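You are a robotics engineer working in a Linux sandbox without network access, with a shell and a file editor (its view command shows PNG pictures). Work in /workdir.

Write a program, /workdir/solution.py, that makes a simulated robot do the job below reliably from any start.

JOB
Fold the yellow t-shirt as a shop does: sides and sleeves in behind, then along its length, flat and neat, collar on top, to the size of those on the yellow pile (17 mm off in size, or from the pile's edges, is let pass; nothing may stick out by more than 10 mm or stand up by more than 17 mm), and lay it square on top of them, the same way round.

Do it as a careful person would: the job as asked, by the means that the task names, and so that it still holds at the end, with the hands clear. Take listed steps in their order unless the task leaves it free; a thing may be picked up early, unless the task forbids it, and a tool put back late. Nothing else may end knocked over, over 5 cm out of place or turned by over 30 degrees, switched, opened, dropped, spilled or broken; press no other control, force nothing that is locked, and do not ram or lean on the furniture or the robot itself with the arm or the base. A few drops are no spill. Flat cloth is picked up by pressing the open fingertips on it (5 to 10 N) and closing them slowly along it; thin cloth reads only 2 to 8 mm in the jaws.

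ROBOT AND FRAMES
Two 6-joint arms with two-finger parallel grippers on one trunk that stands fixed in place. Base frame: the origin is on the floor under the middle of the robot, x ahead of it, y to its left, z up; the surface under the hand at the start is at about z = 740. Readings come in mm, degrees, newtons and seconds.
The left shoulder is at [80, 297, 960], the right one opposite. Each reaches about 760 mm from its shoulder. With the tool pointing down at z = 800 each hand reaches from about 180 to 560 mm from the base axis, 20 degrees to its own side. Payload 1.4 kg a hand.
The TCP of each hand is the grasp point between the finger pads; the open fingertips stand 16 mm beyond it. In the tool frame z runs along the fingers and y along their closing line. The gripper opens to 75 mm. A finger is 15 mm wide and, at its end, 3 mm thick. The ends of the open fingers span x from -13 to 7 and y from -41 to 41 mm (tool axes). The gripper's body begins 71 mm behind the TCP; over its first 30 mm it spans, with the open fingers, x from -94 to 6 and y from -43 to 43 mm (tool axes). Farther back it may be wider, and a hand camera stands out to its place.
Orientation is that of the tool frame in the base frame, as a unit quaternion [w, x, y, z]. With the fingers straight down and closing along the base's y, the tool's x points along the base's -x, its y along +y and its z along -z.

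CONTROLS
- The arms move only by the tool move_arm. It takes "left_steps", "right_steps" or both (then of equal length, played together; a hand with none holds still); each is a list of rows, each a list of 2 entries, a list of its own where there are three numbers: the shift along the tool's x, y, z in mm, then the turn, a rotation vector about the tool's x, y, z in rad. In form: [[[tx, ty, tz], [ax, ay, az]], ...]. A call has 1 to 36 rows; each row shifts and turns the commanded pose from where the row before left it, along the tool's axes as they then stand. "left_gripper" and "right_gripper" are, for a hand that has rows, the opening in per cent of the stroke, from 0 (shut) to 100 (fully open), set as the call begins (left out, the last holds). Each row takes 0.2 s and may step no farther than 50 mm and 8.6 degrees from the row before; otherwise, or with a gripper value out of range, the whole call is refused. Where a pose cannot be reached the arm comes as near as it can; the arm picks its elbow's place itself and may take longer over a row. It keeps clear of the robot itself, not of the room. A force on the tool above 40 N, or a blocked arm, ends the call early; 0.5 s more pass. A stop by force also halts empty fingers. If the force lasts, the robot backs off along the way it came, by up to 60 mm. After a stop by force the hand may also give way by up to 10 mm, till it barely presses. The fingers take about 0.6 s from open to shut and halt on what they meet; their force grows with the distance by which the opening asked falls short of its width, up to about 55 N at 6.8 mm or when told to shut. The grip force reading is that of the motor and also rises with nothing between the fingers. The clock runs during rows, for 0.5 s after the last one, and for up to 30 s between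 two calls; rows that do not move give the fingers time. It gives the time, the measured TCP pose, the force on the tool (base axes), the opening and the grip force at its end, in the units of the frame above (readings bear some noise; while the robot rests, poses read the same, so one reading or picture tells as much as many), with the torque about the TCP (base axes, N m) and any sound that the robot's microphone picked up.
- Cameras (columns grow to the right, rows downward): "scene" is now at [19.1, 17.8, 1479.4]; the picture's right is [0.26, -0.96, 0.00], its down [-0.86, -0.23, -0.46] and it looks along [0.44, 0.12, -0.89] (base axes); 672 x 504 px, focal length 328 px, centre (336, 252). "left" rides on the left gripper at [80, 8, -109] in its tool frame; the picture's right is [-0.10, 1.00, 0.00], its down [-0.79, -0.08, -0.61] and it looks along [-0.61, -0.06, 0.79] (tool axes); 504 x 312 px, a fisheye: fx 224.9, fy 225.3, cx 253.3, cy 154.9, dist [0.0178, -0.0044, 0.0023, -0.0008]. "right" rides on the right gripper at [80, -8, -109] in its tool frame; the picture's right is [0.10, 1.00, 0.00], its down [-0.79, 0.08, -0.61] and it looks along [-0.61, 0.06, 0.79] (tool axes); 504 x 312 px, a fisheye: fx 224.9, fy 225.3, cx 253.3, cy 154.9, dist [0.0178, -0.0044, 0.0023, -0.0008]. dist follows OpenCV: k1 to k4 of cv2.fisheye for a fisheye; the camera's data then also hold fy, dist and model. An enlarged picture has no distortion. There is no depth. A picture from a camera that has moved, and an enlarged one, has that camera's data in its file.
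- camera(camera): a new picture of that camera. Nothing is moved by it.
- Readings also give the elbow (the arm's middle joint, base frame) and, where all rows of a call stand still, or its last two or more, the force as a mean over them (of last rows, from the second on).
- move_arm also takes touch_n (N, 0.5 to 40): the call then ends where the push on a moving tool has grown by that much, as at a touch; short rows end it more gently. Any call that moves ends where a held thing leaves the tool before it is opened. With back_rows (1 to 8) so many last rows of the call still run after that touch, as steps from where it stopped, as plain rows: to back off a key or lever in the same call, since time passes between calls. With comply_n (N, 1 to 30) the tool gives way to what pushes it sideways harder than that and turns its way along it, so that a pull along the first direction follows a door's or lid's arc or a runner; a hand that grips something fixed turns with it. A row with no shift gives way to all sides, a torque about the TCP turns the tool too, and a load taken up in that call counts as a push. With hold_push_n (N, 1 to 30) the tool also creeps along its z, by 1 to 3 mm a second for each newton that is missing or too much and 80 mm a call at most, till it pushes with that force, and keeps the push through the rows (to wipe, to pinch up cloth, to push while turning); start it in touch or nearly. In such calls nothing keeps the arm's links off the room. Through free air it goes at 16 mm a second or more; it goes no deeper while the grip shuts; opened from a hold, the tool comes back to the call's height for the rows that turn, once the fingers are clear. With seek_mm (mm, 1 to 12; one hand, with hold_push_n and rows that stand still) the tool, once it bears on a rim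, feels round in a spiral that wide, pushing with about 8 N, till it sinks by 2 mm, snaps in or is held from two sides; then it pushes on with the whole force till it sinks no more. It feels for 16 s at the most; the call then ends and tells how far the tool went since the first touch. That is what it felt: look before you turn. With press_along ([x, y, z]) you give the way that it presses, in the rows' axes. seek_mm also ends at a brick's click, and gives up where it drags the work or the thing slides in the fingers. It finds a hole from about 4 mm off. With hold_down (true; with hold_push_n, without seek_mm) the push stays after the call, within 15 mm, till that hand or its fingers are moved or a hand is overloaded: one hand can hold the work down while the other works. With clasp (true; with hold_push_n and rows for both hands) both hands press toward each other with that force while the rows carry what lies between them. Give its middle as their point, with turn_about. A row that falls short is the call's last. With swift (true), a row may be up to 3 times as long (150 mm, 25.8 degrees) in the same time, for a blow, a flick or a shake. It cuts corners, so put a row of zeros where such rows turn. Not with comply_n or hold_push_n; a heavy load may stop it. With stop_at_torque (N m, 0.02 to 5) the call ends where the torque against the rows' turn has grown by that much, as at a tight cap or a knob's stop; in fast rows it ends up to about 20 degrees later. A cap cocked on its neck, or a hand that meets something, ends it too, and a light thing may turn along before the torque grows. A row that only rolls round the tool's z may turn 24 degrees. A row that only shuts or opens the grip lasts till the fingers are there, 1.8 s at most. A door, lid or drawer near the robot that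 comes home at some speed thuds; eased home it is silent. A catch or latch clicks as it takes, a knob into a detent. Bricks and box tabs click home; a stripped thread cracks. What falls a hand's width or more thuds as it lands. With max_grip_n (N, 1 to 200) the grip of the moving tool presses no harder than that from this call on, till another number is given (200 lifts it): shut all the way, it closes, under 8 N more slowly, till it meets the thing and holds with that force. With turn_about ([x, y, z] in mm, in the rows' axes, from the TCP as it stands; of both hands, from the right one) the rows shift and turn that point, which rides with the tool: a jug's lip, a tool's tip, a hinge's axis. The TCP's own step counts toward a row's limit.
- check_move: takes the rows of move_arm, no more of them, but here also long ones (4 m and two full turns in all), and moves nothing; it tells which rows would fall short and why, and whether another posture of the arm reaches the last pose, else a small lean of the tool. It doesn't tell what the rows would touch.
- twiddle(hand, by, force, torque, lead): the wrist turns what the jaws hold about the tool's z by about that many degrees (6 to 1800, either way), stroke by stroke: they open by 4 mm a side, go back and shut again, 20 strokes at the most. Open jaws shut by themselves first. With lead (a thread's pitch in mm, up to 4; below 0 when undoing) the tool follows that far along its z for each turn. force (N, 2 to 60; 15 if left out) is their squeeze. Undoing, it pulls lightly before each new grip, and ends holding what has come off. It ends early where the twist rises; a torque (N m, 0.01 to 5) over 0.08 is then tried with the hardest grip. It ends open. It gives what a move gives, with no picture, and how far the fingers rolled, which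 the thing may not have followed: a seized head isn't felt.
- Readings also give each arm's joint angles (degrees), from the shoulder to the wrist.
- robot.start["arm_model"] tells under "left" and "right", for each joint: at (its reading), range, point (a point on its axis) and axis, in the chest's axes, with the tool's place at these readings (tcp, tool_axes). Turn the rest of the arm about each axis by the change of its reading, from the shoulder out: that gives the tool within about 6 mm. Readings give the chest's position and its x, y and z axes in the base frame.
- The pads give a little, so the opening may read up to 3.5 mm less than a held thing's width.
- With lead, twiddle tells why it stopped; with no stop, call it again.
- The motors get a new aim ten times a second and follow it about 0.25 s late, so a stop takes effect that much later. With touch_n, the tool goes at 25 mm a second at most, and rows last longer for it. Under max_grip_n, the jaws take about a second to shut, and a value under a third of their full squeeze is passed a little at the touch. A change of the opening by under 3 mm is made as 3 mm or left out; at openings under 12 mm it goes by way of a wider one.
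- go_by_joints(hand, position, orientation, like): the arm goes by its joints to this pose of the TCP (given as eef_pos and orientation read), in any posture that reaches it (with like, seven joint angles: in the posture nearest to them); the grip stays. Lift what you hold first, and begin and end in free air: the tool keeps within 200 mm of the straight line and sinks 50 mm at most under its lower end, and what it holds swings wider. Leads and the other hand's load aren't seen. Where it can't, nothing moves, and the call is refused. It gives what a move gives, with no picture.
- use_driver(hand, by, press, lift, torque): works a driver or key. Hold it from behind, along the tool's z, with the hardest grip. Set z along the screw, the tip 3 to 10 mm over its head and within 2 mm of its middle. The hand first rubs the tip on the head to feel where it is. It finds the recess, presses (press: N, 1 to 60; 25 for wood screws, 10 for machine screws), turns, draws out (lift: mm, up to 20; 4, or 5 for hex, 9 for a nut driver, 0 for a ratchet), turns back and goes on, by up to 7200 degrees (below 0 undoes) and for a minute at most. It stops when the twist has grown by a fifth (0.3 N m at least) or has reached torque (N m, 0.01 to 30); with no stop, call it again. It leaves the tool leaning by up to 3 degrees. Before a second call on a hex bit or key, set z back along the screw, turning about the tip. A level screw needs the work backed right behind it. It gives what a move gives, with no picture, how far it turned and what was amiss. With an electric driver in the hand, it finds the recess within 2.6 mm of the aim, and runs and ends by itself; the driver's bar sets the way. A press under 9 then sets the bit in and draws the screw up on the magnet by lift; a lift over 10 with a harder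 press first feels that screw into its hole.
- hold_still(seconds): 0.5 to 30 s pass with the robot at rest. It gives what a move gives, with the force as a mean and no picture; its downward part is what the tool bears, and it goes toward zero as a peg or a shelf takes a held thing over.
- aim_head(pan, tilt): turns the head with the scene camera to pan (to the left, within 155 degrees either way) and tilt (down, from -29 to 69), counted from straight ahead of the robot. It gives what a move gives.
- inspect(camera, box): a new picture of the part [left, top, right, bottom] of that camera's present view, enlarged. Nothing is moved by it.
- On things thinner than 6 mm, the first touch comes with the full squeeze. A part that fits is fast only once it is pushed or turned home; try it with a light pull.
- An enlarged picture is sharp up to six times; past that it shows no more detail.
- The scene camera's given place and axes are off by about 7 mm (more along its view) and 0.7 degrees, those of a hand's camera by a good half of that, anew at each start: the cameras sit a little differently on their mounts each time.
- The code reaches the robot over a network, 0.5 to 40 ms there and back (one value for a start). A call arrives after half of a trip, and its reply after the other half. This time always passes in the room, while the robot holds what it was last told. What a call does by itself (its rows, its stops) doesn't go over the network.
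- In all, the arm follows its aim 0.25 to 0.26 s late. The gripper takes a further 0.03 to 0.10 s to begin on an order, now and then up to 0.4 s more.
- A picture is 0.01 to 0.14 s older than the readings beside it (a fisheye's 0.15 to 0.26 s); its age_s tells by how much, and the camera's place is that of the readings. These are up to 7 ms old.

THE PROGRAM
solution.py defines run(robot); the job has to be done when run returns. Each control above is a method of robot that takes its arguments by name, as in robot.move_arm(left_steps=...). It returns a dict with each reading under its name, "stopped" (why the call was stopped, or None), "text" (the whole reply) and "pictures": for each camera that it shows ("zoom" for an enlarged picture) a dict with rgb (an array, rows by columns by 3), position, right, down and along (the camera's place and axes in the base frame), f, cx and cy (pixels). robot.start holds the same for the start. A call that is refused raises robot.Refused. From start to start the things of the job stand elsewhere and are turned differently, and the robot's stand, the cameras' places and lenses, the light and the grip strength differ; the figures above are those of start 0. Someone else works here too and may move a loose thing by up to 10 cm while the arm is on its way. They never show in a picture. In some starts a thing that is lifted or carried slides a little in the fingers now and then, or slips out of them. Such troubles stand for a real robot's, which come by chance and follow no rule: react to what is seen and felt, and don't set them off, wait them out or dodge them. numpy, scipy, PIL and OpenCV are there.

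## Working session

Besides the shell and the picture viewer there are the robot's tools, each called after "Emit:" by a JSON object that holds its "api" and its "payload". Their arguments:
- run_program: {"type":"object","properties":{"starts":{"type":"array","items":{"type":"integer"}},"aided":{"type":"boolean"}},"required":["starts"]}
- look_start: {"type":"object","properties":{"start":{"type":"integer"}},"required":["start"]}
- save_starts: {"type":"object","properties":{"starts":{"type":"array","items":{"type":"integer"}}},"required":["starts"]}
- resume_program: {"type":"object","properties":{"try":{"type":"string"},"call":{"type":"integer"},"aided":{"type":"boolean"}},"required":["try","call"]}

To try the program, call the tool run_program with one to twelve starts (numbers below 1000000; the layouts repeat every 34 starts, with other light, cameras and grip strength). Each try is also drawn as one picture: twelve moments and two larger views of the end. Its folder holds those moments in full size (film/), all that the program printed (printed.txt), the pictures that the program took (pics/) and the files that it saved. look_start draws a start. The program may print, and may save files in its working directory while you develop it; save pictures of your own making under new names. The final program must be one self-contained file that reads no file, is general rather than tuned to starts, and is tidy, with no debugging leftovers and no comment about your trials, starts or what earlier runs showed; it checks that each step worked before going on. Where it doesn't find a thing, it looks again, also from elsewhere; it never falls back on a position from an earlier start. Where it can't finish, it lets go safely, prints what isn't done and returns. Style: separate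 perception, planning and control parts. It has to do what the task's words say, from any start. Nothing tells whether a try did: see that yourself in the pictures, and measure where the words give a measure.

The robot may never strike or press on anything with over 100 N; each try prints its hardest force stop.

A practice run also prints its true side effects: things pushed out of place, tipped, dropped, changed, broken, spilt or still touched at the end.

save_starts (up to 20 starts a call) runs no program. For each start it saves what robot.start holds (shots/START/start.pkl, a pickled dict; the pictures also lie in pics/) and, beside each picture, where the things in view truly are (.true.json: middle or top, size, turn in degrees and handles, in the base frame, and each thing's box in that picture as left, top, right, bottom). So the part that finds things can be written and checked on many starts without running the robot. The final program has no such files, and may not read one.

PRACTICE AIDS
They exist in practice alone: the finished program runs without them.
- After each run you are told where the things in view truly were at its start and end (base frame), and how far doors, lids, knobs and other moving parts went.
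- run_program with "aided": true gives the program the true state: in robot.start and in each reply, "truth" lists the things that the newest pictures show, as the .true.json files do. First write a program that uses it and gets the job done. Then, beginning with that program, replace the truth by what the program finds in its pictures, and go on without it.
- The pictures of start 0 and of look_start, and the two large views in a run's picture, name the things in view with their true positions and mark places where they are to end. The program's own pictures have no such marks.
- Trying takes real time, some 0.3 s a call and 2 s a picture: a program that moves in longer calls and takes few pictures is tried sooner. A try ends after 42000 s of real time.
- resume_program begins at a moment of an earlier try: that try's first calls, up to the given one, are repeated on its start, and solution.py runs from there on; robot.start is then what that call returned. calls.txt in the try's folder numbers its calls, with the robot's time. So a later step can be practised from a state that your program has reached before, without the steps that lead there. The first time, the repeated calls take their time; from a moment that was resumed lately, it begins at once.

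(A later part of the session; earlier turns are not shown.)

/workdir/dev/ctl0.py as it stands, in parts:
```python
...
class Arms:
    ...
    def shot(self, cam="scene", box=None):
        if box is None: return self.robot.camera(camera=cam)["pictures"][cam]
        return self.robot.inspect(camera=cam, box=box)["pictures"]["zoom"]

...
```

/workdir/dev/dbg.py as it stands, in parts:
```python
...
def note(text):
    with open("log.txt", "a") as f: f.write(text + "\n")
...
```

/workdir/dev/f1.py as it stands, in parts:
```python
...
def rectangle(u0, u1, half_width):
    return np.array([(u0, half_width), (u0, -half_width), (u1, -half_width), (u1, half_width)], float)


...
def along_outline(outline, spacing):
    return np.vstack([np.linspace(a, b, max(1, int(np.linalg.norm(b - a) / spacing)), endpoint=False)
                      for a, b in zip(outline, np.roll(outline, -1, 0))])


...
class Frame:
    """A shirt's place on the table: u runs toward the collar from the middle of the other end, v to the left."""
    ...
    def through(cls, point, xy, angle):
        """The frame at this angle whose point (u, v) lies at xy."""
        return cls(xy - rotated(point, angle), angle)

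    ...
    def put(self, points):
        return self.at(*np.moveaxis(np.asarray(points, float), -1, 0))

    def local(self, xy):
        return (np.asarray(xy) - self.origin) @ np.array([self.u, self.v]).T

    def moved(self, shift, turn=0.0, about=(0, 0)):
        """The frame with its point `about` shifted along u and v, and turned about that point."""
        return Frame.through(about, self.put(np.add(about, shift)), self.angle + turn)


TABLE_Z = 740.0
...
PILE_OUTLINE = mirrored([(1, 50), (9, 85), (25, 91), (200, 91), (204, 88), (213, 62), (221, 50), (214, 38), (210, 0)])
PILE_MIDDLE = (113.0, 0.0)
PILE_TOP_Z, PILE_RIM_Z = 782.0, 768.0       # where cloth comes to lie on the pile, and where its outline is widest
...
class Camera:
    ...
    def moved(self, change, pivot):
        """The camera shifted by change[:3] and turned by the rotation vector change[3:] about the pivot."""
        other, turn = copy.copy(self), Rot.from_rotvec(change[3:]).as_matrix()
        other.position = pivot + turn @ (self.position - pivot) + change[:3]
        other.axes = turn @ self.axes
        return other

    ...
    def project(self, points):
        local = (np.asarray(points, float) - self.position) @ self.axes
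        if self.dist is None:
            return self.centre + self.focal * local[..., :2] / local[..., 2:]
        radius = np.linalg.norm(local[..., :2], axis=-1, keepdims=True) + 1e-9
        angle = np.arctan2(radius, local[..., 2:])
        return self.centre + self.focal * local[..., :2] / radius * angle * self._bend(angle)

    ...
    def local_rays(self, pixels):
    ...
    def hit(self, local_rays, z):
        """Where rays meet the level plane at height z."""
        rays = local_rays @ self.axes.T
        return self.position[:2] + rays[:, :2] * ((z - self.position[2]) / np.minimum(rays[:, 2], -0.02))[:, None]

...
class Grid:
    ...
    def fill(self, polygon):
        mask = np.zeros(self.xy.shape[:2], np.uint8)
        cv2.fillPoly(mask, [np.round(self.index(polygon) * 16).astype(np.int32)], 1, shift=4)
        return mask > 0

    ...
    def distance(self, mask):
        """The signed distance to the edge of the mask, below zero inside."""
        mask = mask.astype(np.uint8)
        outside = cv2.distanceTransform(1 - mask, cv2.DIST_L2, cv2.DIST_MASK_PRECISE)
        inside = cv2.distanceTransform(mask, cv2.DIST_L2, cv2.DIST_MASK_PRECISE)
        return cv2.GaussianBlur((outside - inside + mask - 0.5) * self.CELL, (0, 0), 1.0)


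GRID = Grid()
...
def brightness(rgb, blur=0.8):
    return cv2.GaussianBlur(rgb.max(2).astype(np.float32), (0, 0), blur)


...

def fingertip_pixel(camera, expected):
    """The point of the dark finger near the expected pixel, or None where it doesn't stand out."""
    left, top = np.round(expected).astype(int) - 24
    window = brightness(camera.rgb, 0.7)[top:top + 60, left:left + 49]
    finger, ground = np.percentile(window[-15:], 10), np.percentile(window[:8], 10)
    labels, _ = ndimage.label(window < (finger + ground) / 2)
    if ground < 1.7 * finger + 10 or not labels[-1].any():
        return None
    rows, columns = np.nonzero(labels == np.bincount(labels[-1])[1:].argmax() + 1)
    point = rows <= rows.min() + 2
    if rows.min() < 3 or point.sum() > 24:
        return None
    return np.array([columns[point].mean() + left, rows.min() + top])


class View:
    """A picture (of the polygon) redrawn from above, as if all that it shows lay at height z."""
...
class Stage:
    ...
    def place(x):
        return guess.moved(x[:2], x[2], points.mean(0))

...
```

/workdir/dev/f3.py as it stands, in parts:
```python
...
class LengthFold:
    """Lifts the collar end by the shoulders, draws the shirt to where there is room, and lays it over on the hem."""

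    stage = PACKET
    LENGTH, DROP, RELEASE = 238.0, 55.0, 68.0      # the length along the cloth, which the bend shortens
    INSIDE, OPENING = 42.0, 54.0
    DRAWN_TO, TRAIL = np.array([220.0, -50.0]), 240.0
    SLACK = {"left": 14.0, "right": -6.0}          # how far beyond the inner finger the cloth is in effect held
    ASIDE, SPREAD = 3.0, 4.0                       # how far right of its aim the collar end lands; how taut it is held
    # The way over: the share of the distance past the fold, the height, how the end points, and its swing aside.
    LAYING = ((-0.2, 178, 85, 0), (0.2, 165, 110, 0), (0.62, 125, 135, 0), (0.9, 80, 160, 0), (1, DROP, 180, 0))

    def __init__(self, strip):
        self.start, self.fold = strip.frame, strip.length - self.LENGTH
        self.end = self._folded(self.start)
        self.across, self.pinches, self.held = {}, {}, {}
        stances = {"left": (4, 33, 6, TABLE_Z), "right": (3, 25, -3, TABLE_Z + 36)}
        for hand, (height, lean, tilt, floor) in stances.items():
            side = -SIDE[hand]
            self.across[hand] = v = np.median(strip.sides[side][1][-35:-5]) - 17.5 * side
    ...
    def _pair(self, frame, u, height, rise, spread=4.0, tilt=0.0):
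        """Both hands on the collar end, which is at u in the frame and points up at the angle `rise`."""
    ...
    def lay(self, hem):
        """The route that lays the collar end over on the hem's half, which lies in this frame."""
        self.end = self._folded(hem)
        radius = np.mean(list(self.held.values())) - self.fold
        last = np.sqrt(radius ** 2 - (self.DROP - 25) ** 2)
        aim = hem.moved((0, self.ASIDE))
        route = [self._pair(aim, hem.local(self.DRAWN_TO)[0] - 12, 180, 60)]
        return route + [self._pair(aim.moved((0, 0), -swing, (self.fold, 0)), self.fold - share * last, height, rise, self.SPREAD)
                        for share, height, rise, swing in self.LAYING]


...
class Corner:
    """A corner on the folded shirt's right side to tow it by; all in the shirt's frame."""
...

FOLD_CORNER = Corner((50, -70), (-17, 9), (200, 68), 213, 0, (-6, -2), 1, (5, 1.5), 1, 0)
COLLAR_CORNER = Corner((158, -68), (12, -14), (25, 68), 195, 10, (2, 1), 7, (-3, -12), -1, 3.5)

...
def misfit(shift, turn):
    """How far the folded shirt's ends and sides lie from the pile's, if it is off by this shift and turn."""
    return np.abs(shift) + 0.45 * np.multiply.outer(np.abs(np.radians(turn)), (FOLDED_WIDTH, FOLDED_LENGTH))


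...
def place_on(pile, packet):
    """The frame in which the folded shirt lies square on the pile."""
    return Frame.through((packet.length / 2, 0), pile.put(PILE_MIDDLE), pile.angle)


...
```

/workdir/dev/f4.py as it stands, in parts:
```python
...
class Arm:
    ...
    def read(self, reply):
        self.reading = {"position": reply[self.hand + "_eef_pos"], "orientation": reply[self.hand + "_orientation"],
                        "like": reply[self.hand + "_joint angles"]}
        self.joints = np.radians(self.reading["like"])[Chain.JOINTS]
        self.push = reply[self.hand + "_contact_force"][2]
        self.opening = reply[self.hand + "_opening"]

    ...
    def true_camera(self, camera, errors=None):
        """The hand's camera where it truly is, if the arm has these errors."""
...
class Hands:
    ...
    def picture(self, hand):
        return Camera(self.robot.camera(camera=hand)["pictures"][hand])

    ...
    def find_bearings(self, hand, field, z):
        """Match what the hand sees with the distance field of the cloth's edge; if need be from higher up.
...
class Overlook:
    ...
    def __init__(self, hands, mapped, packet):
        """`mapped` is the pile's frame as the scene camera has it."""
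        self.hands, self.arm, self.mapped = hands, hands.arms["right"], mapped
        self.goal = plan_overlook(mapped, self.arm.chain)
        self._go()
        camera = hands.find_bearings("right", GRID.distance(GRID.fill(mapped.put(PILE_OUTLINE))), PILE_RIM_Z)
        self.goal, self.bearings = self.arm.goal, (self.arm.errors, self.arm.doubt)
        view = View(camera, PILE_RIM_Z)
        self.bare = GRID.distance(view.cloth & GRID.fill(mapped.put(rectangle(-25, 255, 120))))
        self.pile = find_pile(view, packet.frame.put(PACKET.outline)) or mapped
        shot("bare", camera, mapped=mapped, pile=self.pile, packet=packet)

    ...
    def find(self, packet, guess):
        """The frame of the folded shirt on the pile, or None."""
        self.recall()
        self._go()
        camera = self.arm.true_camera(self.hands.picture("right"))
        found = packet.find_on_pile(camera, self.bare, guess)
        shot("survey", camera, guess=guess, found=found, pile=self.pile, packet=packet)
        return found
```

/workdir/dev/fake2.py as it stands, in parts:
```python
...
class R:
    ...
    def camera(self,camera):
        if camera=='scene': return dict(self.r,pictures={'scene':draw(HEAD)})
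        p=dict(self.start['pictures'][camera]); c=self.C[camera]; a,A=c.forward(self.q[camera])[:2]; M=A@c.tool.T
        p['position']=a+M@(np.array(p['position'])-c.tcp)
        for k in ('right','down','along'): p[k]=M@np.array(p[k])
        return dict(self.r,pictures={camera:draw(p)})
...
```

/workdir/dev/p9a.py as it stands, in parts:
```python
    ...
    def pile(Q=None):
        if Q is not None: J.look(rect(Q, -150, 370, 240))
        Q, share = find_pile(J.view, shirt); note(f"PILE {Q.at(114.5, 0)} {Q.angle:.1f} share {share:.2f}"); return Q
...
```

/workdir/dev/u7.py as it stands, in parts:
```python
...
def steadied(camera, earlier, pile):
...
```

```bash
cd /workdir/dev; cat f5.py; cat u7.py; sed -n 360,428p f1.py
```

```text
# ---------------------------------------------------------------- the job

class Job:
    """Does one step after the other, and looks after each what has become of the shirt."""

    SQUARE, PASSABLE, SIZE_SLACK = 12.0, 15.0, 17.0      # how far off is left alone, let pass, and allowed in size

    def __init__(self, robot):
        self.eyes, self.hands = Eyes(robot), Hands(robot)
        self.right = self.hands.arms["right"]
        self.undone = "the shirt isn't folded"

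    def do(self):
        self.hands.park()
        packet = self.fold(self.eyes.search([(OPEN, range(-180, 180, 4))]))
        if max(abs(packet.length - FOLDED_LENGTH), abs(packet.width - FOLDED_WIDTH)) > self.SIZE_SLACK:
            print(f"The folded shirt measures {packet.length:.0f} by {packet.width:.0f} mm, which isn't the pile's size.")
        self.undone = "the shirt is folded, but isn't on the pile"
        on_pile = self.bring_to_pile(packet)
        self.undone = "the shirt is folded and on the pile, but not square on it"
        self.square_up(*on_pile)
        self.hands.park()

    def recover(self, setback):
        print(f"Looking again: {setback}.")
        self.hands.put_back()
        self.hands.park()

    def attempt(self, shirt, plan, step):
        """Take the shirt up and do the step. Gives the shirt as it is seen afterwards."""
        places = [(plan.stage, plan.end), (shirt.stage, shirt.frame)]
        try:
            step(shirt, plan, self.take(shirt, plan))
            self.hands.park()
            places[0] = plan.stage, plan.end
        except Setback as setback:
            self.recover(setback)
            places.reverse()
        return self.eyes.find(places)

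    def take(self, shirt, plan):
        self.hands.hover(plan.pinches)
        self.eyes.check_unmoved(shirt.view)
        for hand in plan.pinches:
            self.hands.find_bearings(hand, shirt.field, shirt.stage.z)
        return self.hands.pinch(plan.pinches)

    def fold(self, shirt):
        for _ in range(9):
            if shirt.stage is STRIP:
                shirt = self.attempt(shirt, LengthFold(shirt), self.fold_length)
            elif shirt.stage is FLAPPED:
                shirt = self.attempt(shirt, SideFold(shirt), self.fold_side)
            elif Turn.is_needed(shirt):
                shirt = self.attempt(shirt, Turn(shirt, self.eyes.pile, self.hands.chains), self.turn)
            else:
                shirt = self.attempt(shirt, Flip(shirt), self.flip)
            if shirt.stage is PACKET:
                return shirt
        raise Setback(f"it is still {shirt.stage.name} after several tries")

    def turn(self, _, plan, holds):
        self.hands.carry(plan.route(holds), 25)
        self.hands.release(plan.away)

    def flip(self, _, plan, holds):
        self.hands.carry(plan.rise(holds), 35)
        self.hands.carry(plan.descent(holds), 25)
        self.hands.release(plan.away)

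    def fold_side(self, shirt, plan, holds):
        self.hands.carry(plan.route(holds, self.eyes.glimpse(shirt.stage, shirt.frame)), 22)
        self.hands.release(plan.away, plan.RELEASE)

    def fold_length(self, strip, plan, holds):
        route, hem = plan.draw(holds)
        self.hands.carry(route, 22)
        hem = self.eyes.follow(strip, lambda u, v: u < 105, hem, 45, 21) or hem
        self.hands.carry(plan.lay(hem), 22)
        self.hands.release(plan.away, dict.fromkeys(HANDS, plan.RELEASE))

    def slide(self, _, plan, holds):
        self.hands.carry(plan.route(holds["right"]), 30)
        self.hands.release(plan.away, {"right": plan.RELEASE})

    def tow(self, packet, plan, holds):
        route, legs = plan.begin(holds["right"])
        self.hands.carry(route, 25)
        shirt = plan.corner.lifted(plan.start)
        for until in legs:
            route, shirt = plan.leg(self.right.tip[:2], shirt, until)
            self.hands.carry(route, 30)
            state(self.hands.motion, f"left {until}", ["right"])
            if until in plan.LOOKS:
                shirt = self.eyes.follow(packet, plan.corner.near_tail, shirt, 30, 14) or shirt
        printed = self.look_for_print(packet, plan.end, 45)
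        self.hands.carry(plan.finish(self.right.tip[:2], printed), 10)
        self.hands.release(plan.away, {"right": plan.RELEASE})

    def look_for_print(self, packet, guess, reach):
        around = guess.put(rectangle(-30 - reach, 255 + reach, 155 + reach))
        return packet.find_print(self.eyes.close_up(around, PILE_TOP_Z + PRINT_HEIGHT), guess, reach)

    def bring_to_pile(self, packet):
        """Gives the folded shirt as it was last measured, the overlook, and about where the shirt now lies."""
        overlook = None
        for attempt in range(8):
            if not self.eyes.measure_pile(packet):
                continue
            if overlook is None or misfit(*offset(self.eyes.pile, overlook.mapped)).max() > 14:
                overlook = Overlook(self.hands, self.eyes.pile, packet)
            plan = plan_approach(packet, place_on(overlook.mapped, packet), self.right.chain.base, 2.5 + 4 * attempt)
            note(f"PLAN {type(plan).__name__} {getattr(plan, 'probe', '')} to {plan.end.put(FOLDED_MIDDLE)} {plan.end.angle:.0f}")
            if isinstance(plan, Slide):
                packet = self.attempt(packet, plan, self.slide)
                continue
            try:
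                self.eyes.check_unmoved(self.eyes.pile_view)
                holds = self.take(packet, plan)
                overlook.recall()
                self.tow(packet, plan, holds)
                overlook.pile = overlook.pile.moved((0, -plan.corner.drag))
                return packet, overlook, plan.end
            except Setback as setback:
                lying = plan.lying(self.right.tip[:2]) if plan.hold else packet.frame
                self.recover(setback)
            if gap_between(lying, plan.end) < -25:
                return packet, overlook, lying
            packet = self.eyes.find([(PACKET, lying)])
        raise Setback("it can't be brought there")

    def locate(self, packet, overlook, guess):
        """The frame of the shirt on the pile: from the overlook, or else with the scene camera's help."""
        found = overlook.find(packet, guess)
        if found is None:
            self.hands.park()
            printed = self.look_for_print(packet, guess, 100)
            found = printed and (overlook.find(packet, printed) or printed)
        if found is None:
            raise Setback("it can't be made out there")
        note(f"SURVEY {offset(found, place_on(overlook.pile, packet))} misfit {misfit(*offset(found, place_on(overlook.pile, packet)))}")
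        return found

    def nudge(self, packet, start, place):
        """Pull the shirt on the pile toward its place. Gives the frame in which it is then expected."""
        if misfit(*offset(start, place)).max() < 60:
            plan, step = plan_nudge(packet, start, place), self.slide
        else:
            on_pile = (np.abs(offset(start.moved((-62, -94)), place)[0]) < (115, 95)).all()
            plan, step = Tow(packet, start, place, FOLD_CORNER, self.right.chain.base, on_pile), self.tow
        note(f"NUDGE side {plan.side} at {start.local(plan.pinches['right'].goal.tip[:2])} by {offset(plan.end, start)}")
        try:
            self.hands.hover(plan.pinches)
            step(packet, plan, self.hands.pinch(plan.pinches))
        except Setback as setback:
            self.recover(setback)
            return start
        return plan.end

    def square_up(self, packet, overlook, guess):
        place = place_on(overlook.pile, packet)
        found = self.locate(packet, overlook, guess)
        for _ in range(3):
            if misfit(*offset(found, place)).max() > self.SQUARE:
                found = self.locate(packet, overlook, self.nudge(packet, found, place))
        off = misfit(*offset(found, place)).max()
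        if off > self.PASSABLE:
            raise Setback(f"an edge lies {off:.0f} mm off")


def run(robot):
    job = Job(robot)
    try:
        job.do()
    except (Setback, robot.Refused) as setback:
        print(f"Not done: {job.undone} ({setback}).")
        for step in job.hands.put_back, job.hands.put_back, job.hands.park:
            with contextlib.suppress(Setback, robot.Refused):
                step()
exec(open('/workdir/dev/u6.py').read().split("def fit(")[0])
import time
def steadied(camera, earlier, pile):
    pixels = np.stack(np.meshgrid(np.arange(12, 492, 3), np.arange(12, 300, 3)), -1).reshape(-1, 2)
    local = earlier.local_rays(pixels); rays = local @ earlier.axes.T
    points = earlier.position + rays * ((TABLE_Z - earlier.position[2]) / np.minimum(rays[:, 2], -0.3))[:, None]
    rim = earlier.pixels(along_outline(pile.put(rectangle(-70, 300, 165)), 20), PILE_TOP_Z)
    off = np.array([cv2.pointPolygonTest(rim, (float(x), float(y)), False) < 0 for x, y in pixels])
    off &= (local[:, 2] > np.cos(np.radians(58))) & ((np.abs(pixels[:, 0] - 260) > 170) | (pixels[:, 1] < 105))
    pixels, points = pixels[off], points[off]
    move, freedom = np.zeros(6), np.r_[6, 6, 6, [0.04] * 3]
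    for blur in 10, 4, 1.5:
        then, now = (brightness(c.rgb, blur) - brightness(c.rgb, 3 * blur) for c in (earlier, camera))
        wanted = then[pixels[:, 1], pixels[:, 0]]
        scale = wanted.std()
        def gaps(x):
            seen = ndimage.map_coordinates(now, camera.moved(x * freedom, camera.position).project(points).T[::-1], order=1, mode="nearest")
            return np.r_[(seen - wanted) / scale * 3, x]
        r = least_squares(gaps, move, loss="soft_l1", diff_step=None, max_nfev=20)
        move = r.x
    return camera.moved(move * freedom, camera.position), move*freedom, np.mean(gaps(move)**2)/9, np.mean(gaps(0*move)**2)/9
if __name__=='__main__':
  for d in sum([runs(r) for r in sys.argv[1:]],[]):
    if d[-4:] in ('1170','1200','1413'): continue
    b=pickle.load(open(sorted(glob.glob(d+'/bare*.pkl'))[-1],'rb')); B=camd(b['camera'])
    for s in load_run(d):
        t=time.time(); C,m,e,e0=steadied(s['camera'],B,s['pile']); t=time.time()-t
        mid=s['pile'].put(PILE_MIDDLE); ray=s['camera'].local_rays(s['camera'].pixels(mid[None],800)); sh=s['pile'].local(C.hit(ray,800)[0])-PILE_MIDDLE
        P=s['packet']; place=place_on(s['pile'],P); o=''
        for c in s['camera'],C:
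            f=P.find_on_pile(c,s['bare'],s['guess']); o+=f" | {offset(f,place)[0].round()} {offset(f,place)[1]:.0f}"
        print(f"{s['name']} true {s['c'].round()} cv {s['cv']:3.0f} a {s['ang']:3.0f}  move {m[:3].round()} {np.degrees(m[3:])} shift {sh.round()} err {e0:.2f}->{e:.2f} t {t:.1f}",o)
    field, points = GRID.distance(view.cloth & ~unknown), along_outline(PILE_OUTLINE, 4)
    rim = rough.put(points)
    facing = ((camera.position[:2] - rim) * outward_normals(rim, 3)).sum(1) > 0
    clear = GRID.sample(GRID.distance(unknown), rim) > 20
    if clear.mean() < 0.4:
        return None

    def gaps(x):
        """Sides that face the camera stand out from the table at their foot, and less exactly."""
        edge = Frame(x[:2], x[2]).put(points)
        edge[facing] = camera.seen_at(edge[facing], TABLE_Z + 4, view.z)
        return (GRID.sample(field, edge) * np.where(facing, 0.3, 1.0))[clear]

    x = np.r_[rough.origin, rough.angle]
    for width in (12, 3):
        x = least_squares(gaps, x, loss="cauchy", f_scale=width, x_scale=[1, 1, 0.4]).x
    return Frame(x[:2], x[2]) if (np.abs(gaps(x)) < 6).mean() > 0.75 else None


class Shirt:
    """The shirt as it was seen at one stage of the folding."""

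    def __init__(self, stage, view, mask):
        self.stage, self.view, self.mask, self.field = stage, view, mask, GRID.distance(mask)

    def _cells(self, frame, u, v):
        return GRID.sample(self.mask.astype(np.float32), frame.at(*np.meshgrid(u, v, indexing="ij"))) > 0.5

    def side_edge(self, frame, side, u_range):
        """u and v along the cloth's left (side 1) or right (side -1) edge."""
        u, v = np.arange(*u_range, dtype=float), np.arange(-300.0, 300.0)
        cells = self._cells(frame, u, v)
        return u[cells.any(1)], side * np.where(cells[cells.any(1)], side * v, -np.inf).max(1)

    def end_edge(self, frame, end, v_range):
        """v and u along the cloth's collar end (end 1) or other end (end -1)."""
        u, v = np.arange(-60.0, 520.0), np.arange(*v_range, dtype=float)
        cells = self._cells(frame, u, v).T
        return v[cells.any(1)], end * np.where(cells[cells.any(1)], end * u, -np.inf).max(1)


class SpreadShirt(Shirt):
    """A shirt lying wide. Its outline is bent smoothly onto the cloth's edge, to tell where each point has got to."""

    KNOTS = np.array([(u, v) for u in (0, 110, 220, 330, 440) for v in (-260, -130, 0, 130, 260)], float)
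    FREEDOM = np.r_[40, 25, 25, [9] * len(KNOTS)]

    def __init__(self, stage, view, mask, guess):
        super().__init__(stage, view, mask)
        self.guess, self.weights = guess, np.zeros((len(self.FREEDOM), 2))
        points, edge = along_outline(stage.outline, 5), guess.local(GRID.contour(mask))
        edge, edge_normals, basis = edge[::3], outward_normals(edge, 4)[::3], self._basis(points)
        for width in (30, 30, 20, 20, 14, 10, 10, 7, 7, 5, 5, 4, 4):
            bent = points + basis @ self.weights
            normals = outward_normals(bent, 1)
            ours, theirs = np.c_[bent, width * normals], np.c_[edge, width * edge_normals]
            i = np.r_[np.arange(len(bent)), cKDTree(ours).query(theirs)[1]]
            j = np.r_[cKDTree(theirs).query(ours)[1], np.arange(len(edge))]
            gaps = np.linalg.norm(edge[j] - bent[i], axis=1)
            trust = 1 / (1 + (gaps / width) ** 2) / width
            ways = np.vstack([normals[i], 0.15 * normals[i, ::-1] * (1, -1)]) * np.tile(trust, 2)[:, None]
            rows = (np.tile(basis[i], (2, 1))[:, :, None] * ways[:, None]).reshape(len(ways), -1)
            wanted = (np.tile(edge[j] - points[i], (2, 1)) * ways).sum(1)
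            self.weights = np.linalg.solve(rows.T @ rows + 4 * np.eye(rows.shape[1]), rows.T @ wanted).reshape(-1, 2)
        self.fits = (gaps < 8).mean() > 0.72 and np.abs(self.weights[1:]).max() < 3.5
        hem, collar = self.at((0, 0)), self.at((430, 0))
        self.frame = Frame(hem, guess.angle + wrap(bearing(collar - hem) - guess.angle))
        note(f"{stage.name}: shift {guess.local(hem)} {self.frame.angle - guess.angle:.1f} share {(gaps < 8).mean():.2f} strain {np.abs(self.weights[1:]).max():.1f} at {self.frame.put(OPEN_MIDDLE)} {self.frame.angle:.1f}")
        keep(stage.name, view, self.frame, [self.at(along_outline(stage.outline, 10))])
```

```bash
cd /workdir/dev; cat f2.py; cat mkf.sh d4.py d5.py dbg2.py
```

```text
# ---------------------------------------------------------------- planning: the arms

HANDS = ("left", "right")
OTHER = {"left": "right", "right": "left"}
SIDE = {"left": 1, "right": -1}
UP = np.array([0.0, 0.0, 1.0])
TIP, TIP_HALF_WIDTH = np.array([-2.0, 0.0, 16.0]), 8.0      # the middle of the fingers' ends, in tool axes
JOINT_LIMITS = np.radians([[-130, 130], [-60, 105], [34, 152], [-81, 81], [12, 168], [-112, 112]])
JOINT_STEP = 0.25                                           # the most that a joint turns in one row
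# Balls (link, x, y, z, radius) that hold an arm: upper arm, forearm, wrist and hand, each in its own axes.
ARM_BALLS = np.array([[0, 0, 0, 0, 50], [0, 65, 0, 2, 44], [0, 132, 0, 0, 50], [0, 201, 0, 0, 48], [0, 280, 0, 2, 60],
                      [1, 61, 0, 26, 46], [1, 31, 0, 58, 85], [1, 115, 0, 10, 40], [1, 162, 0, 0, 30],
                      [1, 211, 0, 18, 42], [1, 250, 0, -22, 39], [2, 14, 0, -2, 49], [2, 96, 0, 24, 35],
                      [3, 85, 0, -118, 18], [3, 40, 0, -115, 10], [3, -85, 53, -64, 15], [3, -85, -53, -64, 15],
                      [3, -46, 0, -159, 32], [3, -44, 0, -100, 35], [3, -15, 45, -48, 15], [3, -15, -45, -48, 15],
                      [3, -3, 30, 0, 10], [3, -3, -30, 0, 10]])
# Balls (x, y, z, radius; tool axes) that must stay off the table: the camera, the gripper's body and the wrist.
HAND_BALLS = np.array([[80, 0, -109, 27], [40, 0, -115, 12], [-88, 37, -80, 10], [-88, -37, -80, 10],
                       [0, 37, -80, 10], [0, -37, -80, 10], [-44, 0, -140, 45], [-44, 0, -205, 52]], float)
ARM_GAP, PLATE_GAP, SHOULDER_GAP = 38.0, 18.0, 68.0       # the last from the shoulder's upright axis


def quaternion_matrix(q):
    return Rot.from_quat([q[1], q[2], q[3], q[0]]).as_matrix()


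def cross(a, b):
    return a[..., [1, 2, 0]] * b[..., [2, 0, 1]] - a[..., [2, 0, 1]] * b[..., [1, 2, 0]]


def ball_gaps(a, b):
    return np.linalg.norm(a[:, None] - b[None], axis=2) - ARM_BALLS[:, 4, None] - ARM_BALLS[:, 4]


@dataclass
class Goal:
    """Where the fingertips are to be, and how the hand should stand.

    The jaws close across the heading. Lean points the fingers along the heading; tilt raises the left finger.
    Slack 0 holds tilt and heading fast, slack 1 lets them yield to the reach; the lean always yields.
    A firm goal (1) keeps an edge that was pinched at this lean pointing along the heading, whatever else yields.
    All of the hand but the fingers stays over the floor.
    """
    tip: np.ndarray
    heading: float
    lean: float = 0.0
    tilt: float = 0.0
    slack: float = 0.0
    floor: float = TABLE_Z
    firm: float = 0.0

    def toward(self, other, share):
        return Goal(*(a + (b - a) * share for a, b in zip(astuple(self), astuple(other))))

    def but(self, shift=(0, 0, 0), **changes):
        return replace(self, tip=self.tip + np.asarray(shift, float), **changes)

    def rows_to(self, other, step):
        """How many rows the way to the other goal takes, at this many mm a row."""
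        turn = np.abs(np.subtract(astuple(other)[1:4], astuple(self)[1:4])).max()
        return max(1, int(np.ceil(max(np.linalg.norm(other.tip - self.tip) / step, turn / 6) - 0.05)))


class Chain:
    """One arm's joints and links."""

    JOINTS = [0, 1, 3, 4, 5, 6]

    def __init__(self, start, hand):
        model = start["arm_model"][hand]
        chest_axes, chest = np.array(start["chest axes"]), np.array(start["chest position"])
        self.zero = np.radians(np.array(model["at"])[self.JOINTS])
        self.points = np.array(model["point"])[self.JOINTS] @ chest_axes + chest
        axes = np.array(model["axis"])[self.JOINTS] @ chest_axes
        self.axes = axes / np.linalg.norm(axes, axis=1, keepdims=True)
        self.tcp = np.array(start[hand + "_eef_pos"], float)
        self.tool = quaternion_matrix(start[hand + "_orientation"])
        self.side, self.base = SIDE[hand], self.points[0, :2]
        self.shoulder = np.array([[*self.base, PLATE[1, 2]], [*self.base, PLATE[1, 2] + 120]])
        self.shift, self.offsets = np.zeros(3), np.zeros(6)      # of the true arm from the one that is read

    def forward(self, q, shift=0.0):
        """TCP, tool axes, and a point on and the axis of each joint."""
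        turn, place, points, axes = np.eye(3), np.zeros(3) + shift, [], []
        for axis, point, angle in zip(self.axes, self.points, q - self.zero):
            points.append(turn @ point + place)
            axes.append(turn @ axis)
            turn = turn @ cv2.Rodrigues(axis * angle)[0]
            place = points[-1] - turn @ point
        return turn @ self.tcp + place, turn @ self.tool, np.array(points), np.array(axes)

    def tip(self, q):
        tcp, tool, _, _ = self.forward(q, self.shift)
        return tcp + tool @ TIP - UP * TIP_HALF_WIDTH * abs(tool[2, 0])

    def goal(self, q, like):
        """The goal that this posture fulfils, otherwise like the given one."""
        tool = self.forward(q)[1]
        heading = like.heading + wrap(np.degrees(np.arctan2(-tool[0, 1], tool[1, 1])) - like.heading)
        return replace(like, tip=self.tip(q), heading=heading, lean=np.degrees(np.arctan2(-tool[2, 0], -tool[2, 2])),
                       tilt=np.degrees(np.arcsin(tool[2, 1])))

    def balls(self, q):
        """The centres of the ARM_BALLS, as the robot itself reckons them."""
        tcp, tool, points, axes = self.forward(q - self.offsets)
        along = np.diff(points[1:5], axis=0)
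        along /= np.linalg.norm(along, axis=1, keepdims=True)
        frames = np.r_[np.stack([along, np.tile(axes[1], (3, 1)), cross(along, axes[1])], -1), [tool]]
        link = ARM_BALLS[:, 0]
        return np.r_[points[1:4], [tcp]][link] + np.einsum("kij,kj->ki", frames[link], ARM_BALLS[:, 1:4])

    def _goal_misses(self, q, goal):
        """Pairs of a weighted miss and its slope: of the fingertips' place, the hand's stance, and the floor."""
        tcp, tool, points, axes = self.forward(q, self.shift)
        end = tcp + tool @ TIP
        yield from zip((end - UP * TIP_HALF_WIDTH * abs(tool[2, 0]) - goal.tip) / 0.3, cross(axes, end - points).T / 0.3)
        ahead, left = np.r_[direction(goal.heading), 0], np.r_[direction(goal.heading + 90), 0]
        tilt, lean = np.radians(goal.tilt), np.radians(goal.lean)
        upright = UP * np.cos(tilt) - left * np.sin(tilt)
        if goal.firm > 0.5:
            edge = tool[:, 2] * np.sin(lean) - tool[:, 0] * np.cos(lean)
            right_angles = (tool[:, 1], upright, 6), (edge, left, 1), (edge, UP, 5)
        else:
            right_angles = ((tool[:, 1], upright, 0.7 + 14 * goal.slack), (tool[:, 1], ahead, 3 + 12 * goal.slack),
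                            (tool[:, 2], ahead * np.cos(lean) + upright * np.sin(lean), 15))
        for axis, normal, give in right_angles:
            yield axis @ normal / np.radians(give), cross(axes, axis) @ normal / np.radians(give)
        centres = tcp + HAND_BALLS[:, :3] @ tool.T
        for centre, room in zip(centres, centres[:, 2] - goal.floor - HAND_BALLS[:, 3] - 10):
            if room < 0:
                yield room, cross(axes, centre - points) @ UP

    def _robot_misses(self, q, other, before, caution):
        """Pairs of a weighted miss and its slope: of the joints' limits, and the gaps to the trunk and the other arm."""
        beyond = q - self.offsets - np.clip(q - self.offsets, *(JOINT_LIMITS + caution * np.radians([3, -3])).T)
        if before is not None:
            beyond += q - np.clip(q, before - JOINT_STEP, before + JOINT_STEP)
        yield from zip(beyond / 0.005, np.diag(beyond != 0) / 0.005)
        tcp, _, points, axes = self.forward(q, self.shift)
        if other is None and tcp[0] > 360:
            return
        own = self.balls(q)
        for box, gap in (PLATE, PLATE_GAP), (self.shoulder, SHOULDER_GAP):
            ways = own - np.clip(own, *box)
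            ways[~ways.any(1)] = (1e-3, 0, 0)
            rooms = np.linalg.norm(ways, axis=1) - ARM_BALLS[:, 4] - gap - 8 * caution
            for i in np.nonzero((rooms < 0) & (ARM_BALLS[:, 0] == 3))[0]:
                yield rooms[i], cross(axes, own[i] - points) @ ways[i] / np.linalg.norm(ways[i])
        if other is not None:
            rooms = ball_gaps(own, other) - ARM_GAP - 12 * caution
            for i in np.nonzero(rooms.min(1) < 0)[0]:
                way, moving = own[i] - other[rooms[i].argmin()], np.arange(6) < (2, 3, 4, 6)[ARM_BALLS[i, 0]]
                yield rooms[i].min() / 2, cross(axes, own[i] - points) @ way / np.linalg.norm(way) * moving / 2

    def _rough_posture(self, goal):
        toward = bearing(goal.tip[:2] - self.base)
        roll = np.clip(wrap(goal.heading - toward), -105, 105)
        return np.radians([toward * np.sign(self.axes[0, 2]), 35, 95, 40, 90, roll * self.side])

    def solve(self, goal, q=None, other=None, before=None, caution=0):
        """The posture that best meets the goal, and its cost (under 10 is good).

        It keeps clear of the other arm's balls, the more so with caution, and within a row of the posture before.
        """
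        q, damping, step = self._rough_posture(goal) if q is None else q, 2.0, np.ones(6)
        for _ in range(60):
            pairs = [*self._goal_misses(q, goal), *self._robot_misses(q, other, before, caution)]
            misses, slopes = map(np.array, zip(*pairs))
            if np.abs(step).max() < 3e-4:
                break
            step = -np.linalg.solve(slopes.T @ slopes + damping * np.eye(6), slopes.T @ misses)
            step *= min(1.0, 0.15 / (np.abs(step).max() + 1e-12))
            q, damping = q + step, damping * 1.18
        return q, float(misses @ misses)

    def cost(self, goals):
        """How hard it is to meet these goals one after the other."""
        q, total = None, 0.0
        for goal in goals:
            q, cost = self.solve(goal, q)
            total += cost
        return total


def solve_both(chains, goals, postures, steady=False, caution=0):
    """The postures with those of the hands that have goals renewed, clear of each other. Steady: within one row."""
    before, postures = postures if steady else {}, dict(postures)
    for hand, goal in goals.items():
        postures[hand], cost = chains[hand].solve(goal, postures.get(hand), None, before.get(hand), caution)
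        hard(cost, hand, goal, postures[hand])
    for turn in range(4):
        balls = {hand: chains[hand].balls(postures[hand]) for hand in HANDS}
        if ball_gaps(*balls.values()).min() > ARM_GAP - 4 + 12 * caution:
            break
        for i, (hand, goal) in enumerate(goals.items()):
            clear, _ = chains[hand].solve(goal, postures[hand], balls[OTHER[hand]], before.get(hand), caution)
            halfway = len(goals) > 1 and turn == i == 0
            postures[hand] = (clear + postures[hand]) / 2 if halfway else clear
            balls[hand] = chains[hand].balls(postures[hand])
    return postures
#!/bin/sh
# mkf.sh tail.py : development build;  mkf.sh : final build
cd /workdir/dev
if [ -n "$1" ]; then cat f1.py f2.py f3.py f4.py f5.py dbg2.py "$@" > ../solution.py
else cat f1.py f2.py f3.py f4.py f5.py | grep -vE '^\s*(if astray: )?(note|state|keep|peek|probe|hard|shot)\(' > ../solution.py; fi
python3 -m py_compile ../solution.py

_square_up = Job.square_up
def square_up(self, packet, overlook, guess):
    try:
        _square_up(self, packet, overlook, guess)
    finally:
        self.hands.park()
        place = place_on(overlook.pile, packet)
        keep("end", View(self.eyes.close_up(place.put(rectangle(-60, 290, 170)), 800), 800), place, [], z=800, u=(-60, 290), v=(-160, 160))
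Job.square_up = square_up
_run = run
def run(robot):
    _run(Spy(robot))

LengthFold.LAYING = [
    ((-0.27, 135, 80, 0), (-0.05, 105, 120, 0), (0.3, 88, 160, 0), (0.65, 74, 175, 0), (1, 55, 180, 0)),
    ((-0.27, 140, 80, 0), (-0.05, 115, 120, 5), (0.3, 100, 155, 12), (0.7, 86, 170, 12), (1, 55, 180, 0)),
    ((-0.2, 178, 85, 0), (0.2, 165, 110, 12), (0.62, 128, 135, 21), (0.9, 80, 160, 10), (1, 55, 180, 0))][VAR % 3]
LengthFold.SPREAD = (4, 8)[VAR // 3 % 2]
def fold_length(self, strip, plan, holds):
    route, hem = plan.draw(holds)
    self.hands.carry(route, 22)
    hem = self.eyes.follow(strip, lambda u, v: u < 105, hem, 45, 21) or hem
    route = plan.lay(hem)
    note(f"LAY variant {VAR % 3} spread {plan.SPREAD} end {plan.end.origin} {plan.end.angle:.1f}")
    for part in route[:3], route[3:4], route[4:5], route[5:]:
        self.hands.carry(part, 22)
        state(self.hands.motion, "lay")
        self.eyes.close_up(plan.end.put(rectangle(-80, 260, 150)), 800)
    self.hands.release(plan.away, dict.fromkeys(HANDS, plan.RELEASE))
Job.fold_length = fold_length


import os, time, pickle, json
_T0 = time.time()
START = int(os.getcwd().split("start")[-1].split("_")[0]) if "start" in os.path.basename(os.getcwd()) else 0
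VAR = START // 34
np.set_printoptions(precision=1, suppress=True, linewidth=170, legacy="1.25")
_count, _hard, _truth = {}, {}, {}
def _next(name):
    _count[name] = _count.get(name, 0) + 1
    return _count[name]
def note(text):
    with open("log.txt", "a") as f:
        if _hard: f.write("  hard " + " ".join(f"{h} {v[0]:.0f} at {v[1]} q {v[2]}" for h, v in _hard.items()) + "\n"); _hard.clear()
        f.write(text + "\n")
def hard(cost, hand, goal, q):
    if cost > max(15, _hard.get(hand, (0,))[0]): _hard[hand] = cost, goal.tip.round(), np.degrees(q).round()
def probe(thing, **values): thing.probe = {k: np.round(v, 1) for k, v in values.items()}
def state(m, tag, hands=("left", "right")):
    s = f"[{tag}] t={m.probe['t']:.1f} real={time.time()-_T0:.0f} gap={m.gap({}):.0f}"
    for h in hands:
        a = m.arms[h]; g = a.stance
        s += f"\n    {h[0]} tip={a.tip.round(1)} e={(a.tip-a.goal.tip).round(1)} h/l/t={g.heading:.0f}/{g.lean:.0f}/{g.tilt:.0f} F={a.push} o={a.opening}"
    note(s)
def peek(hands, pinches):
    for h, p in pinches.items():
        if p.thick and not os.environ.get("FAKE"): hands.robot.inspect(camera=h, box=[132, 80, 372, 260])
def _top(camera, frame, polys, z, u, v):
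    U, V = np.meshgrid(np.arange(u[1], u[0], -1.0), np.arange(v[1], v[0], -1.0), indexing="ij")
    im = cv2.remap(camera.rgb, camera.pixels(frame.at(U, V), z), None, cv2.INTER_LINEAR)
    for k, poly in enumerate(polys):
        l = frame.local(poly)
        for a, b in zip(l, np.roll(l, -1, 0)):
            for p in np.linspace(a, b, max(2, int(np.linalg.norm(a - b) / 6))): cv2.circle(im, (int(round(v[1] - p[1])), int(round(u[1] - p[0]))), 1, (255, 0, 0) if k == 1 and len(polys) == 2 else (0, 0, 255), -1)
    return im
def keep(name, view, frame, polys=(), z=745, u=(-60, 500), v=(-280, 280)):
    name = {"folded on one side": "flap", "folded on both sides": "strip", "folded": "packet"}.get(name, name)
    cv2.imwrite(f"top_{name}{_next(name)}.png", _top(view.camera, frame, polys, z, u, v)[..., ::-1])
def shot(name, camera, **things):
    name += str(_next(name)); pile, packet = things["pile"], things["packet"]
    data = {k: v and (v.origin, v.angle) for k, v in things.items() if k != "packet"}
    data.update(camera=dict(camera.__dict__), truth=dict(_truth), packet=dict(camera=dict(packet.view.camera.__dict__), mask=np.packbits(packet.mask), frame=(packet.frame.origin, packet.frame.angle)))
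    pickle.dump(data, open(name + ".pkl", "wb"))
    polys = [pile.put(PILE_OUTLINE)] + ([things["found"].put(packet.rim[::4, :2])] if things.get("found") else [])
    cv2.imwrite(f"top_{name}.png", _top(camera, pile, polys, PILE_RIM_Z if "bare" in name else PILE_TOP_Z + 12, (-60, 280), (-150, 150))[..., ::-1])
class Spy:
    def __init__(self, robot): self._robot, self.start, self.Refused = robot, robot.start, robot.Refused
    def __getattr__(self, name):
        call = getattr(self._robot, name)
        if name not in ("inspect", "camera"): return call
        def spied(**k):
            r = call(**k)
            for t in r.get("truth", []):
                if "own_corners" in t:
                    if t != _truth.get("shirt") and (k["camera"] == "scene" or name == "camera"): note(f"  TRUTH top {t['top_z']} centre {t['centre']} corners {t['corners']} neck {t.get('neck')} own {t['own_corners']}".replace(".0", ""))
                    _truth["shirt"] = t
                elif "folded" in t["name"]:
                    key = "top" if t["centre"][2] > 762 else "bottom"; now = (t["centre"], t["yaw"] + 90, t["tilt"])
                    if now != _truth.get(key): note(f"  SLAB {key} {now}".replace(".0", ""))
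                    _truth[key] = now
            return r
        return spied
```

```bash
cd /workdir/dev; for i in 1 3 4 5; do cp f$i.py f${i}_032.py; done
python3 - <<'EOF'
import re
def sub(path, old, new):
    s = open(path).read()
    assert s.count(old) == 1, (path, old, s.count(old))
    open(path, 'w').write(s.replace(old, new))

sub('f3.py', '''    ASIDE, SPREAD = 3.0, 4.0                       # how far right of its aim the collar end lands; how taut it is held
    # The way over: the share of the distance past the fold, the height, how the end points, and its swing aside.
    LAYING = ((-0.2, 178, 85, 0), (0.2, 165, 110, 0), (0.62, 125, 135, 0), (0.9, 80, 160, 0), (1, DROP, 180, 0))
''', '''    # The way over, a low roll: the share of the distance past the fold, the height, and how the end points.
    LAYING = ((-0.27, 135, 80), (-0.05, 105, 120), (0.3, 88, 160), (0.65, 74, 175), (1, DROP, 180))
''')
sub('f3.py', '''        aim = hem.moved((0, self.ASIDE))
        route = [self._pair(aim, hem.local(self.DRAWN_TO)[0] - 12, 180, 60)]
        return route + [self._pair(aim.moved((0, 0), -swing, (self.fold, 0)), self.fold - share * last, height, rise, self.SPREAD)
                        for share, height, rise, swing in self.LAYING]
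''', '''        route = [self._pair(hem, hem.local(self.DRAWN_TO)[0] - 12, 180, 60)]
        return route + [self._pair(hem, self.fold - share * last, height, rise) for share, height, rise in self.LAYING]
''')
sub('f3.py', 'FOLD_CORNER = Corner((50, -70), (-17, 9), (200, 68), 213, 0, (-6, -2), 1, (5, 1.5), 1, 0)', 'FOLD_CORNER = Corner((50, -70), (-17, 9), (200, 68), 213, 0, (-8, -8), 0, (5, 1.5), 1, 0)')
sub('f3.py', 'COLLAR_CORNER = Corner((158, -68), (12, -14), (25, 68), 195, 10, (2, 1), 7, (-3, -12), -1, 3.5)', 'COLLAR_CORNER = Corner((158, -68), (12, -14), (25, 68), 195, 10, (3, -1), 4, (-3, -12), -1, 3.5)')
sub('f3.py', 'return np.abs(shift) + 0.45 * np.multiply', 'return np.abs(shift) + 0.3 * np.multiply')
sub('f3.py', '''    return Frame.through((packet.length / 2, 0), pile.put(PILE_MIDDLE), pile.angle)''',
 '''    return Frame.through((np.clip(packet.length, 220, 240) / 2, 0), pile.put(PILE_MIDDLE), pile.angle)''')
sub('f1.py', 'PILE_MIDDLE = (113.0, 0.0)', 'PILE_MIDDLE = (113.0, 2.0)')
sub('f1.py', '''def fingertip_pixel(camera, expected):''', '''def steadied(camera, earlier, pile):
    """A hand's camera, moved till the table round the pile lies as in an earlier picture from about the same place."""
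    pixels = np.stack(np.meshgrid(np.arange(12, 492, 3), np.arange(12, 300, 3)), -1).reshape(-1, 2)
    rays = earlier.local_rays(pixels)
    rim = earlier.pixels(along_outline(pile.put(rectangle(-70, 300, 165)), 20), PILE_TOP_Z)
    off_pile = np.array([cv2.pointPolygonTest(rim, (float(x), float(y)), False) < 0 for x, y in pixels])
    off_fingers = (np.abs(pixels[:, 0] - 260) > 170) | (pixels[:, 1] < 105)
    usable = off_pile & off_fingers & (rays[:, 2] > np.cos(np.radians(58))) & (rays @ earlier.axes[2] < -0.3)
    if usable.sum() < 300:
        return camera
    columns, rows = pixels[usable].T
    points = np.c_[earlier.hit(rays[usable], TABLE_Z), np.full(usable.sum(), TABLE_Z)]
    move, freedom = np.zeros(6), np.r_[6, 6, 6, [0.04] * 3]
    for blur in 10, 4, 1.5:
        then, now = (brightness(rgb, blur) - brightness(rgb, 3 * blur) for rgb in (earlier.rgb, camera.rgb))
        wanted = then[rows, columns]

        def gaps(x):
            at = camera.moved(x * freedom, camera.position).project(points)
            seen = ndimage.map_coordinates(now, at.T[::-1], order=1, mode="nearest")
            return np.r_[3 * (seen - wanted) / (wanted.std() + 1e-3), x]

        move = least_squares(gaps, move, loss="soft_l1", max_nfev=20).x
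    note(f"  steadied {(move * freedom)[:3]} {np.degrees((move * freedom)[3:])} n {usable.sum()}")
    return camera.moved(move * freedom, camera.position) if np.abs(move).max() < 5 else camera


def fingertip_pixel(camera, expected):''')
sub('f4.py', '''        camera = hands.find_bearings("right", GRID.distance(GRID.fill(mapped.put(PILE_OUTLINE))), PILE_RIM_Z)
        self.goal, self.bearings = self.arm.goal, (self.arm.errors, self.arm.doubt)
        view = View(camera, PILE_RIM_Z)
''', '''        self.camera = hands.find_bearings("right", GRID.distance(GRID.fill(mapped.put(PILE_OUTLINE))), PILE_RIM_Z)
        self.goal, self.bearings = self.arm.goal, (self.arm.errors, self.arm.doubt)
        view = View(self.camera, PILE_RIM_Z)
''')
sub('f4.py', 'shot("bare", camera, mapped', 'shot("bare", self.camera, mapped')
sub('f4.py', '''        camera = self.arm.true_camera(self.hands.picture("right"))
        found = packet''', '''        camera = steadied(self.arm.true_camera(self.hands.picture("right")), self.camera, self.pile)
        found = packet''')
EOF
cat u6.py | head -40; cat lib.py; cat ends.py
```

```text
exec(open('/workdir/dev/lib.py').read())
def keep(*a,**k): pass
def load_run(d):
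    b=pickle.load(open(sorted(glob.glob(d+'/bare*.pkl'))[-1],'rb')); c=camd(b['camera']); mapped=Frame(*b['mapped'])
    view=View(c,PILE_RIM_Z); bare=GRID.distance(view.cloth&GRID.fill(mapped.put(rectangle(-25,255,120))))
    out=[]
    for f in sorted(glob.glob(d+'/survey*.pkl')):
        s=pickle.load(open(f,'rb')); p=s['packet']; pc=camd(p['camera']); mask=np.unpackbits(p['mask'])[:GRID.xy[...,0].size].reshape(GRID.xy.shape[:2])>0
        packet=Packet(PACKET,View(pc,PACKET.z),mask,Frame(*p['frame']))
        T=s['truth']; top=T['top']; top0=b['truth']['top']; F=Frame(top0[0][:2],top0[1])
        cs=F.local(np.array(T['shirt']['corners'])[:,:2]); o=np.argsort(bearing(cs)); cs=cs[o]
        ang=np.mean([bearing(cs[1]-cs[0]),bearing(cs[2]-cs[3])])
        out.append(dict(name=d[-4:]+f[-5],camera=camd(s['camera']),packet=packet,bare=bare,guess=Frame(*s['guess']),pile=Frame(*s['pile']),
            c=F.local(np.array(T['shirt']['centre'][:2])),cv=cs[:,1].mean(),ang=ang,slab=F.local(np.array(top[0][:2])),neck=F.local(np.array(T['shirt']['neck'][:2])),cs=cs))
    return out
def fit(self,camera,bare,printed,pile,w=8,k=12,pv=7):
        rays = edge_rays(camera)
        heights = np.interp(printed.local(camera.hit(rays, PILE_TOP_Z + 12))[:, 0], (150, 215), (PRINT_HEIGHT - 2, 7))
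        edge = printed.local(camera.hit(rays, PILE_TOP_Z + heights)) - FOLDED_MIDDLE
        drags=np.arange(0,25,4.0); rim=camera.hit(rays, PILE_RIM_Z)
        to_pile = np.minimum(GRID.sample(bare, rim),GRID.sample(bare,rim+drags[:,None,None]*pile.v))
        near = np.nonzero((np.minimum(to_pile[0], GRID.sample(self.field, self.frame.put(edge + FOLDED_MIDDLE))) < 25)& (to_pile[0] > -8))[0]
        if len(near) < 100: return printed,0
        edge, to_pile = edge[near[::len(near) // 100]], to_pile[:,near[::len(near) // 100]]
        steps = np.arange(-20, 21, 2.0)
        moves = np.stack(np.meshgrid(steps, steps, steps[::2] / 2), -1).reshape(-1, 3)
        (u, v), (cos, sin) = np.moveaxis(edge - moves[:, None, :2], -1, 0), direction(moves[:, 2:])
        points = np.stack([u * cos + v * sin, v * cos - u * sin], -1)
        gaps = np.minimum(GRID.sample(self.field, self.frame.put(points + FOLDED_MIDDLE)), to_pile[:,None])
        costs = k * np.log1p((gaps / 4) ** 2).mean(-1) + ((moves / (7, pv, 4)) ** 2).sum(1) / 2 + drags[:,None]/w
        W=np.exp(costs.min() - costs)
        move = np.average(moves, 0, W.sum(0))
        return printed.moved(move[:2], move[2], FOLDED_MIDDLE), np.average(drags,0,W.sum(1))
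if __name__=='__main__':
  for d in runs(sys.argv[1]):
    if d[-4:] in ('1170','1200','1413'): continue
    for s in load_run(d):
        P=s['packet']; pr=P.find_print(s['camera'],s['guess']); place=Frame.through((P.length/2,0),s['pile'].put((110,0)),s['pile'].angle)
        o=f"{s['name']} true c {s['c'].round()} cv {s['cv']:3.0f} a {s['ang']:3.0f} slab {s['slab'][1]:3.0f} | print {offset(pr,place)[0].round()} {offset(pr,place)[1]:.0f}"
        for w in (1e-3,8,3):
import sys,os,glob,json,re,pickle
os.makedirs('/tmp/work',exist_ok=True); os.chdir('/tmp/work'); open('log.txt','w')
for _f in ('f1','f2','f3','f4','f5','dbg2'): exec(compile(open(f'/workdir/dev/{_f}.py').read(),_f+'.py','exec'))
sys.path.insert(0,'/workdir/dev')
from viz import sheet, load
def cam(f): return Camera(load(f))
def camd(d):
    c=Camera.__new__(Camera); c.__dict__.update(d); return c
def runs(run): return sorted(glob.glob(f'/workdir/runs/{run}_start*'),key=lambda p:int(p.split('start')[-1].split('_')[0]))
piles={11:(409,-442,-17),24:(532,-420,-20)}
for _s in range(34):
    _t=[x for x in json.load(open(f'/workdir/shots/{_s}/pics/000_scene.true.json'))['things'] if 'folded' in x['name']]
    if _t: _t=max(_t,key=lambda x:x['centre'][2]); piles[_s]=(*_t['centre'][:2],_t['yaw']+90)
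import sys,glob,re,ast,numpy as np
# ends.py RUN : truth in the frame of the top slab at each survey
np.set_printoptions(precision=0,suppress=True,linewidth=200)
def rot(a): a=np.radians(a); return np.array([[np.cos(a),np.sin(a)],[-np.sin(a),np.cos(a)]])
for d in sorted(glob.glob(f'/workdir/runs/{sys.argv[1]}_start*'),key=lambda p:int(p.split('start')[-1])):
    print('==',d.split('/')[-1]); top=top0=None; T=None
    for l in open(d+'/log.txt'):
        m=re.match(r'\s+SLAB top (.*)',l)
        if m: top=ast.literal_eval(m.group(1)); top0=top0 or top
        m=re.match(r'\s+TRUTH top (\d+) centre (\[.*?\]) corners (\[\[.*?\]\]) neck (\[.*?\]|None)',l)
        if m: T=[ast.literal_eval(x) for x in m.groups()]
        if l.startswith('folded:') and T: print('   table top',T[0]-740,'mid',T[1][2]-740, re.search(r'end \d+ width \d+',l).group(0))
        if l.startswith('SURVEY') and T:
            loc=lambda p:(np.array(p)[...,:2]-top[0][:2])@rot(top[1]).T
            c=loc(T[2]); z=np.array(T[2])[:,2]; o=np.argsort(np.arctan2(c[:,1],c[:,0])); c=c[o]; z=z[o]
            s=re.findall(r'-?[\d.]+',l)[:3]
            print('   top',T[0]-782,'mid',T[1][2]-782,'c',loc(T[1]),'corners',' '.join(f'({a:.0f},{b:.0f},{k-782})' for (a,b),k in zip(c,z)),'neck',loc(T[3]),T[3][2]-782,'| survey',[round(float(x)) for x in s],'slab',((np.array(top[0])-top0[0])[:2]@rot(top0[1]).T),top[1]-top0[1])
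```

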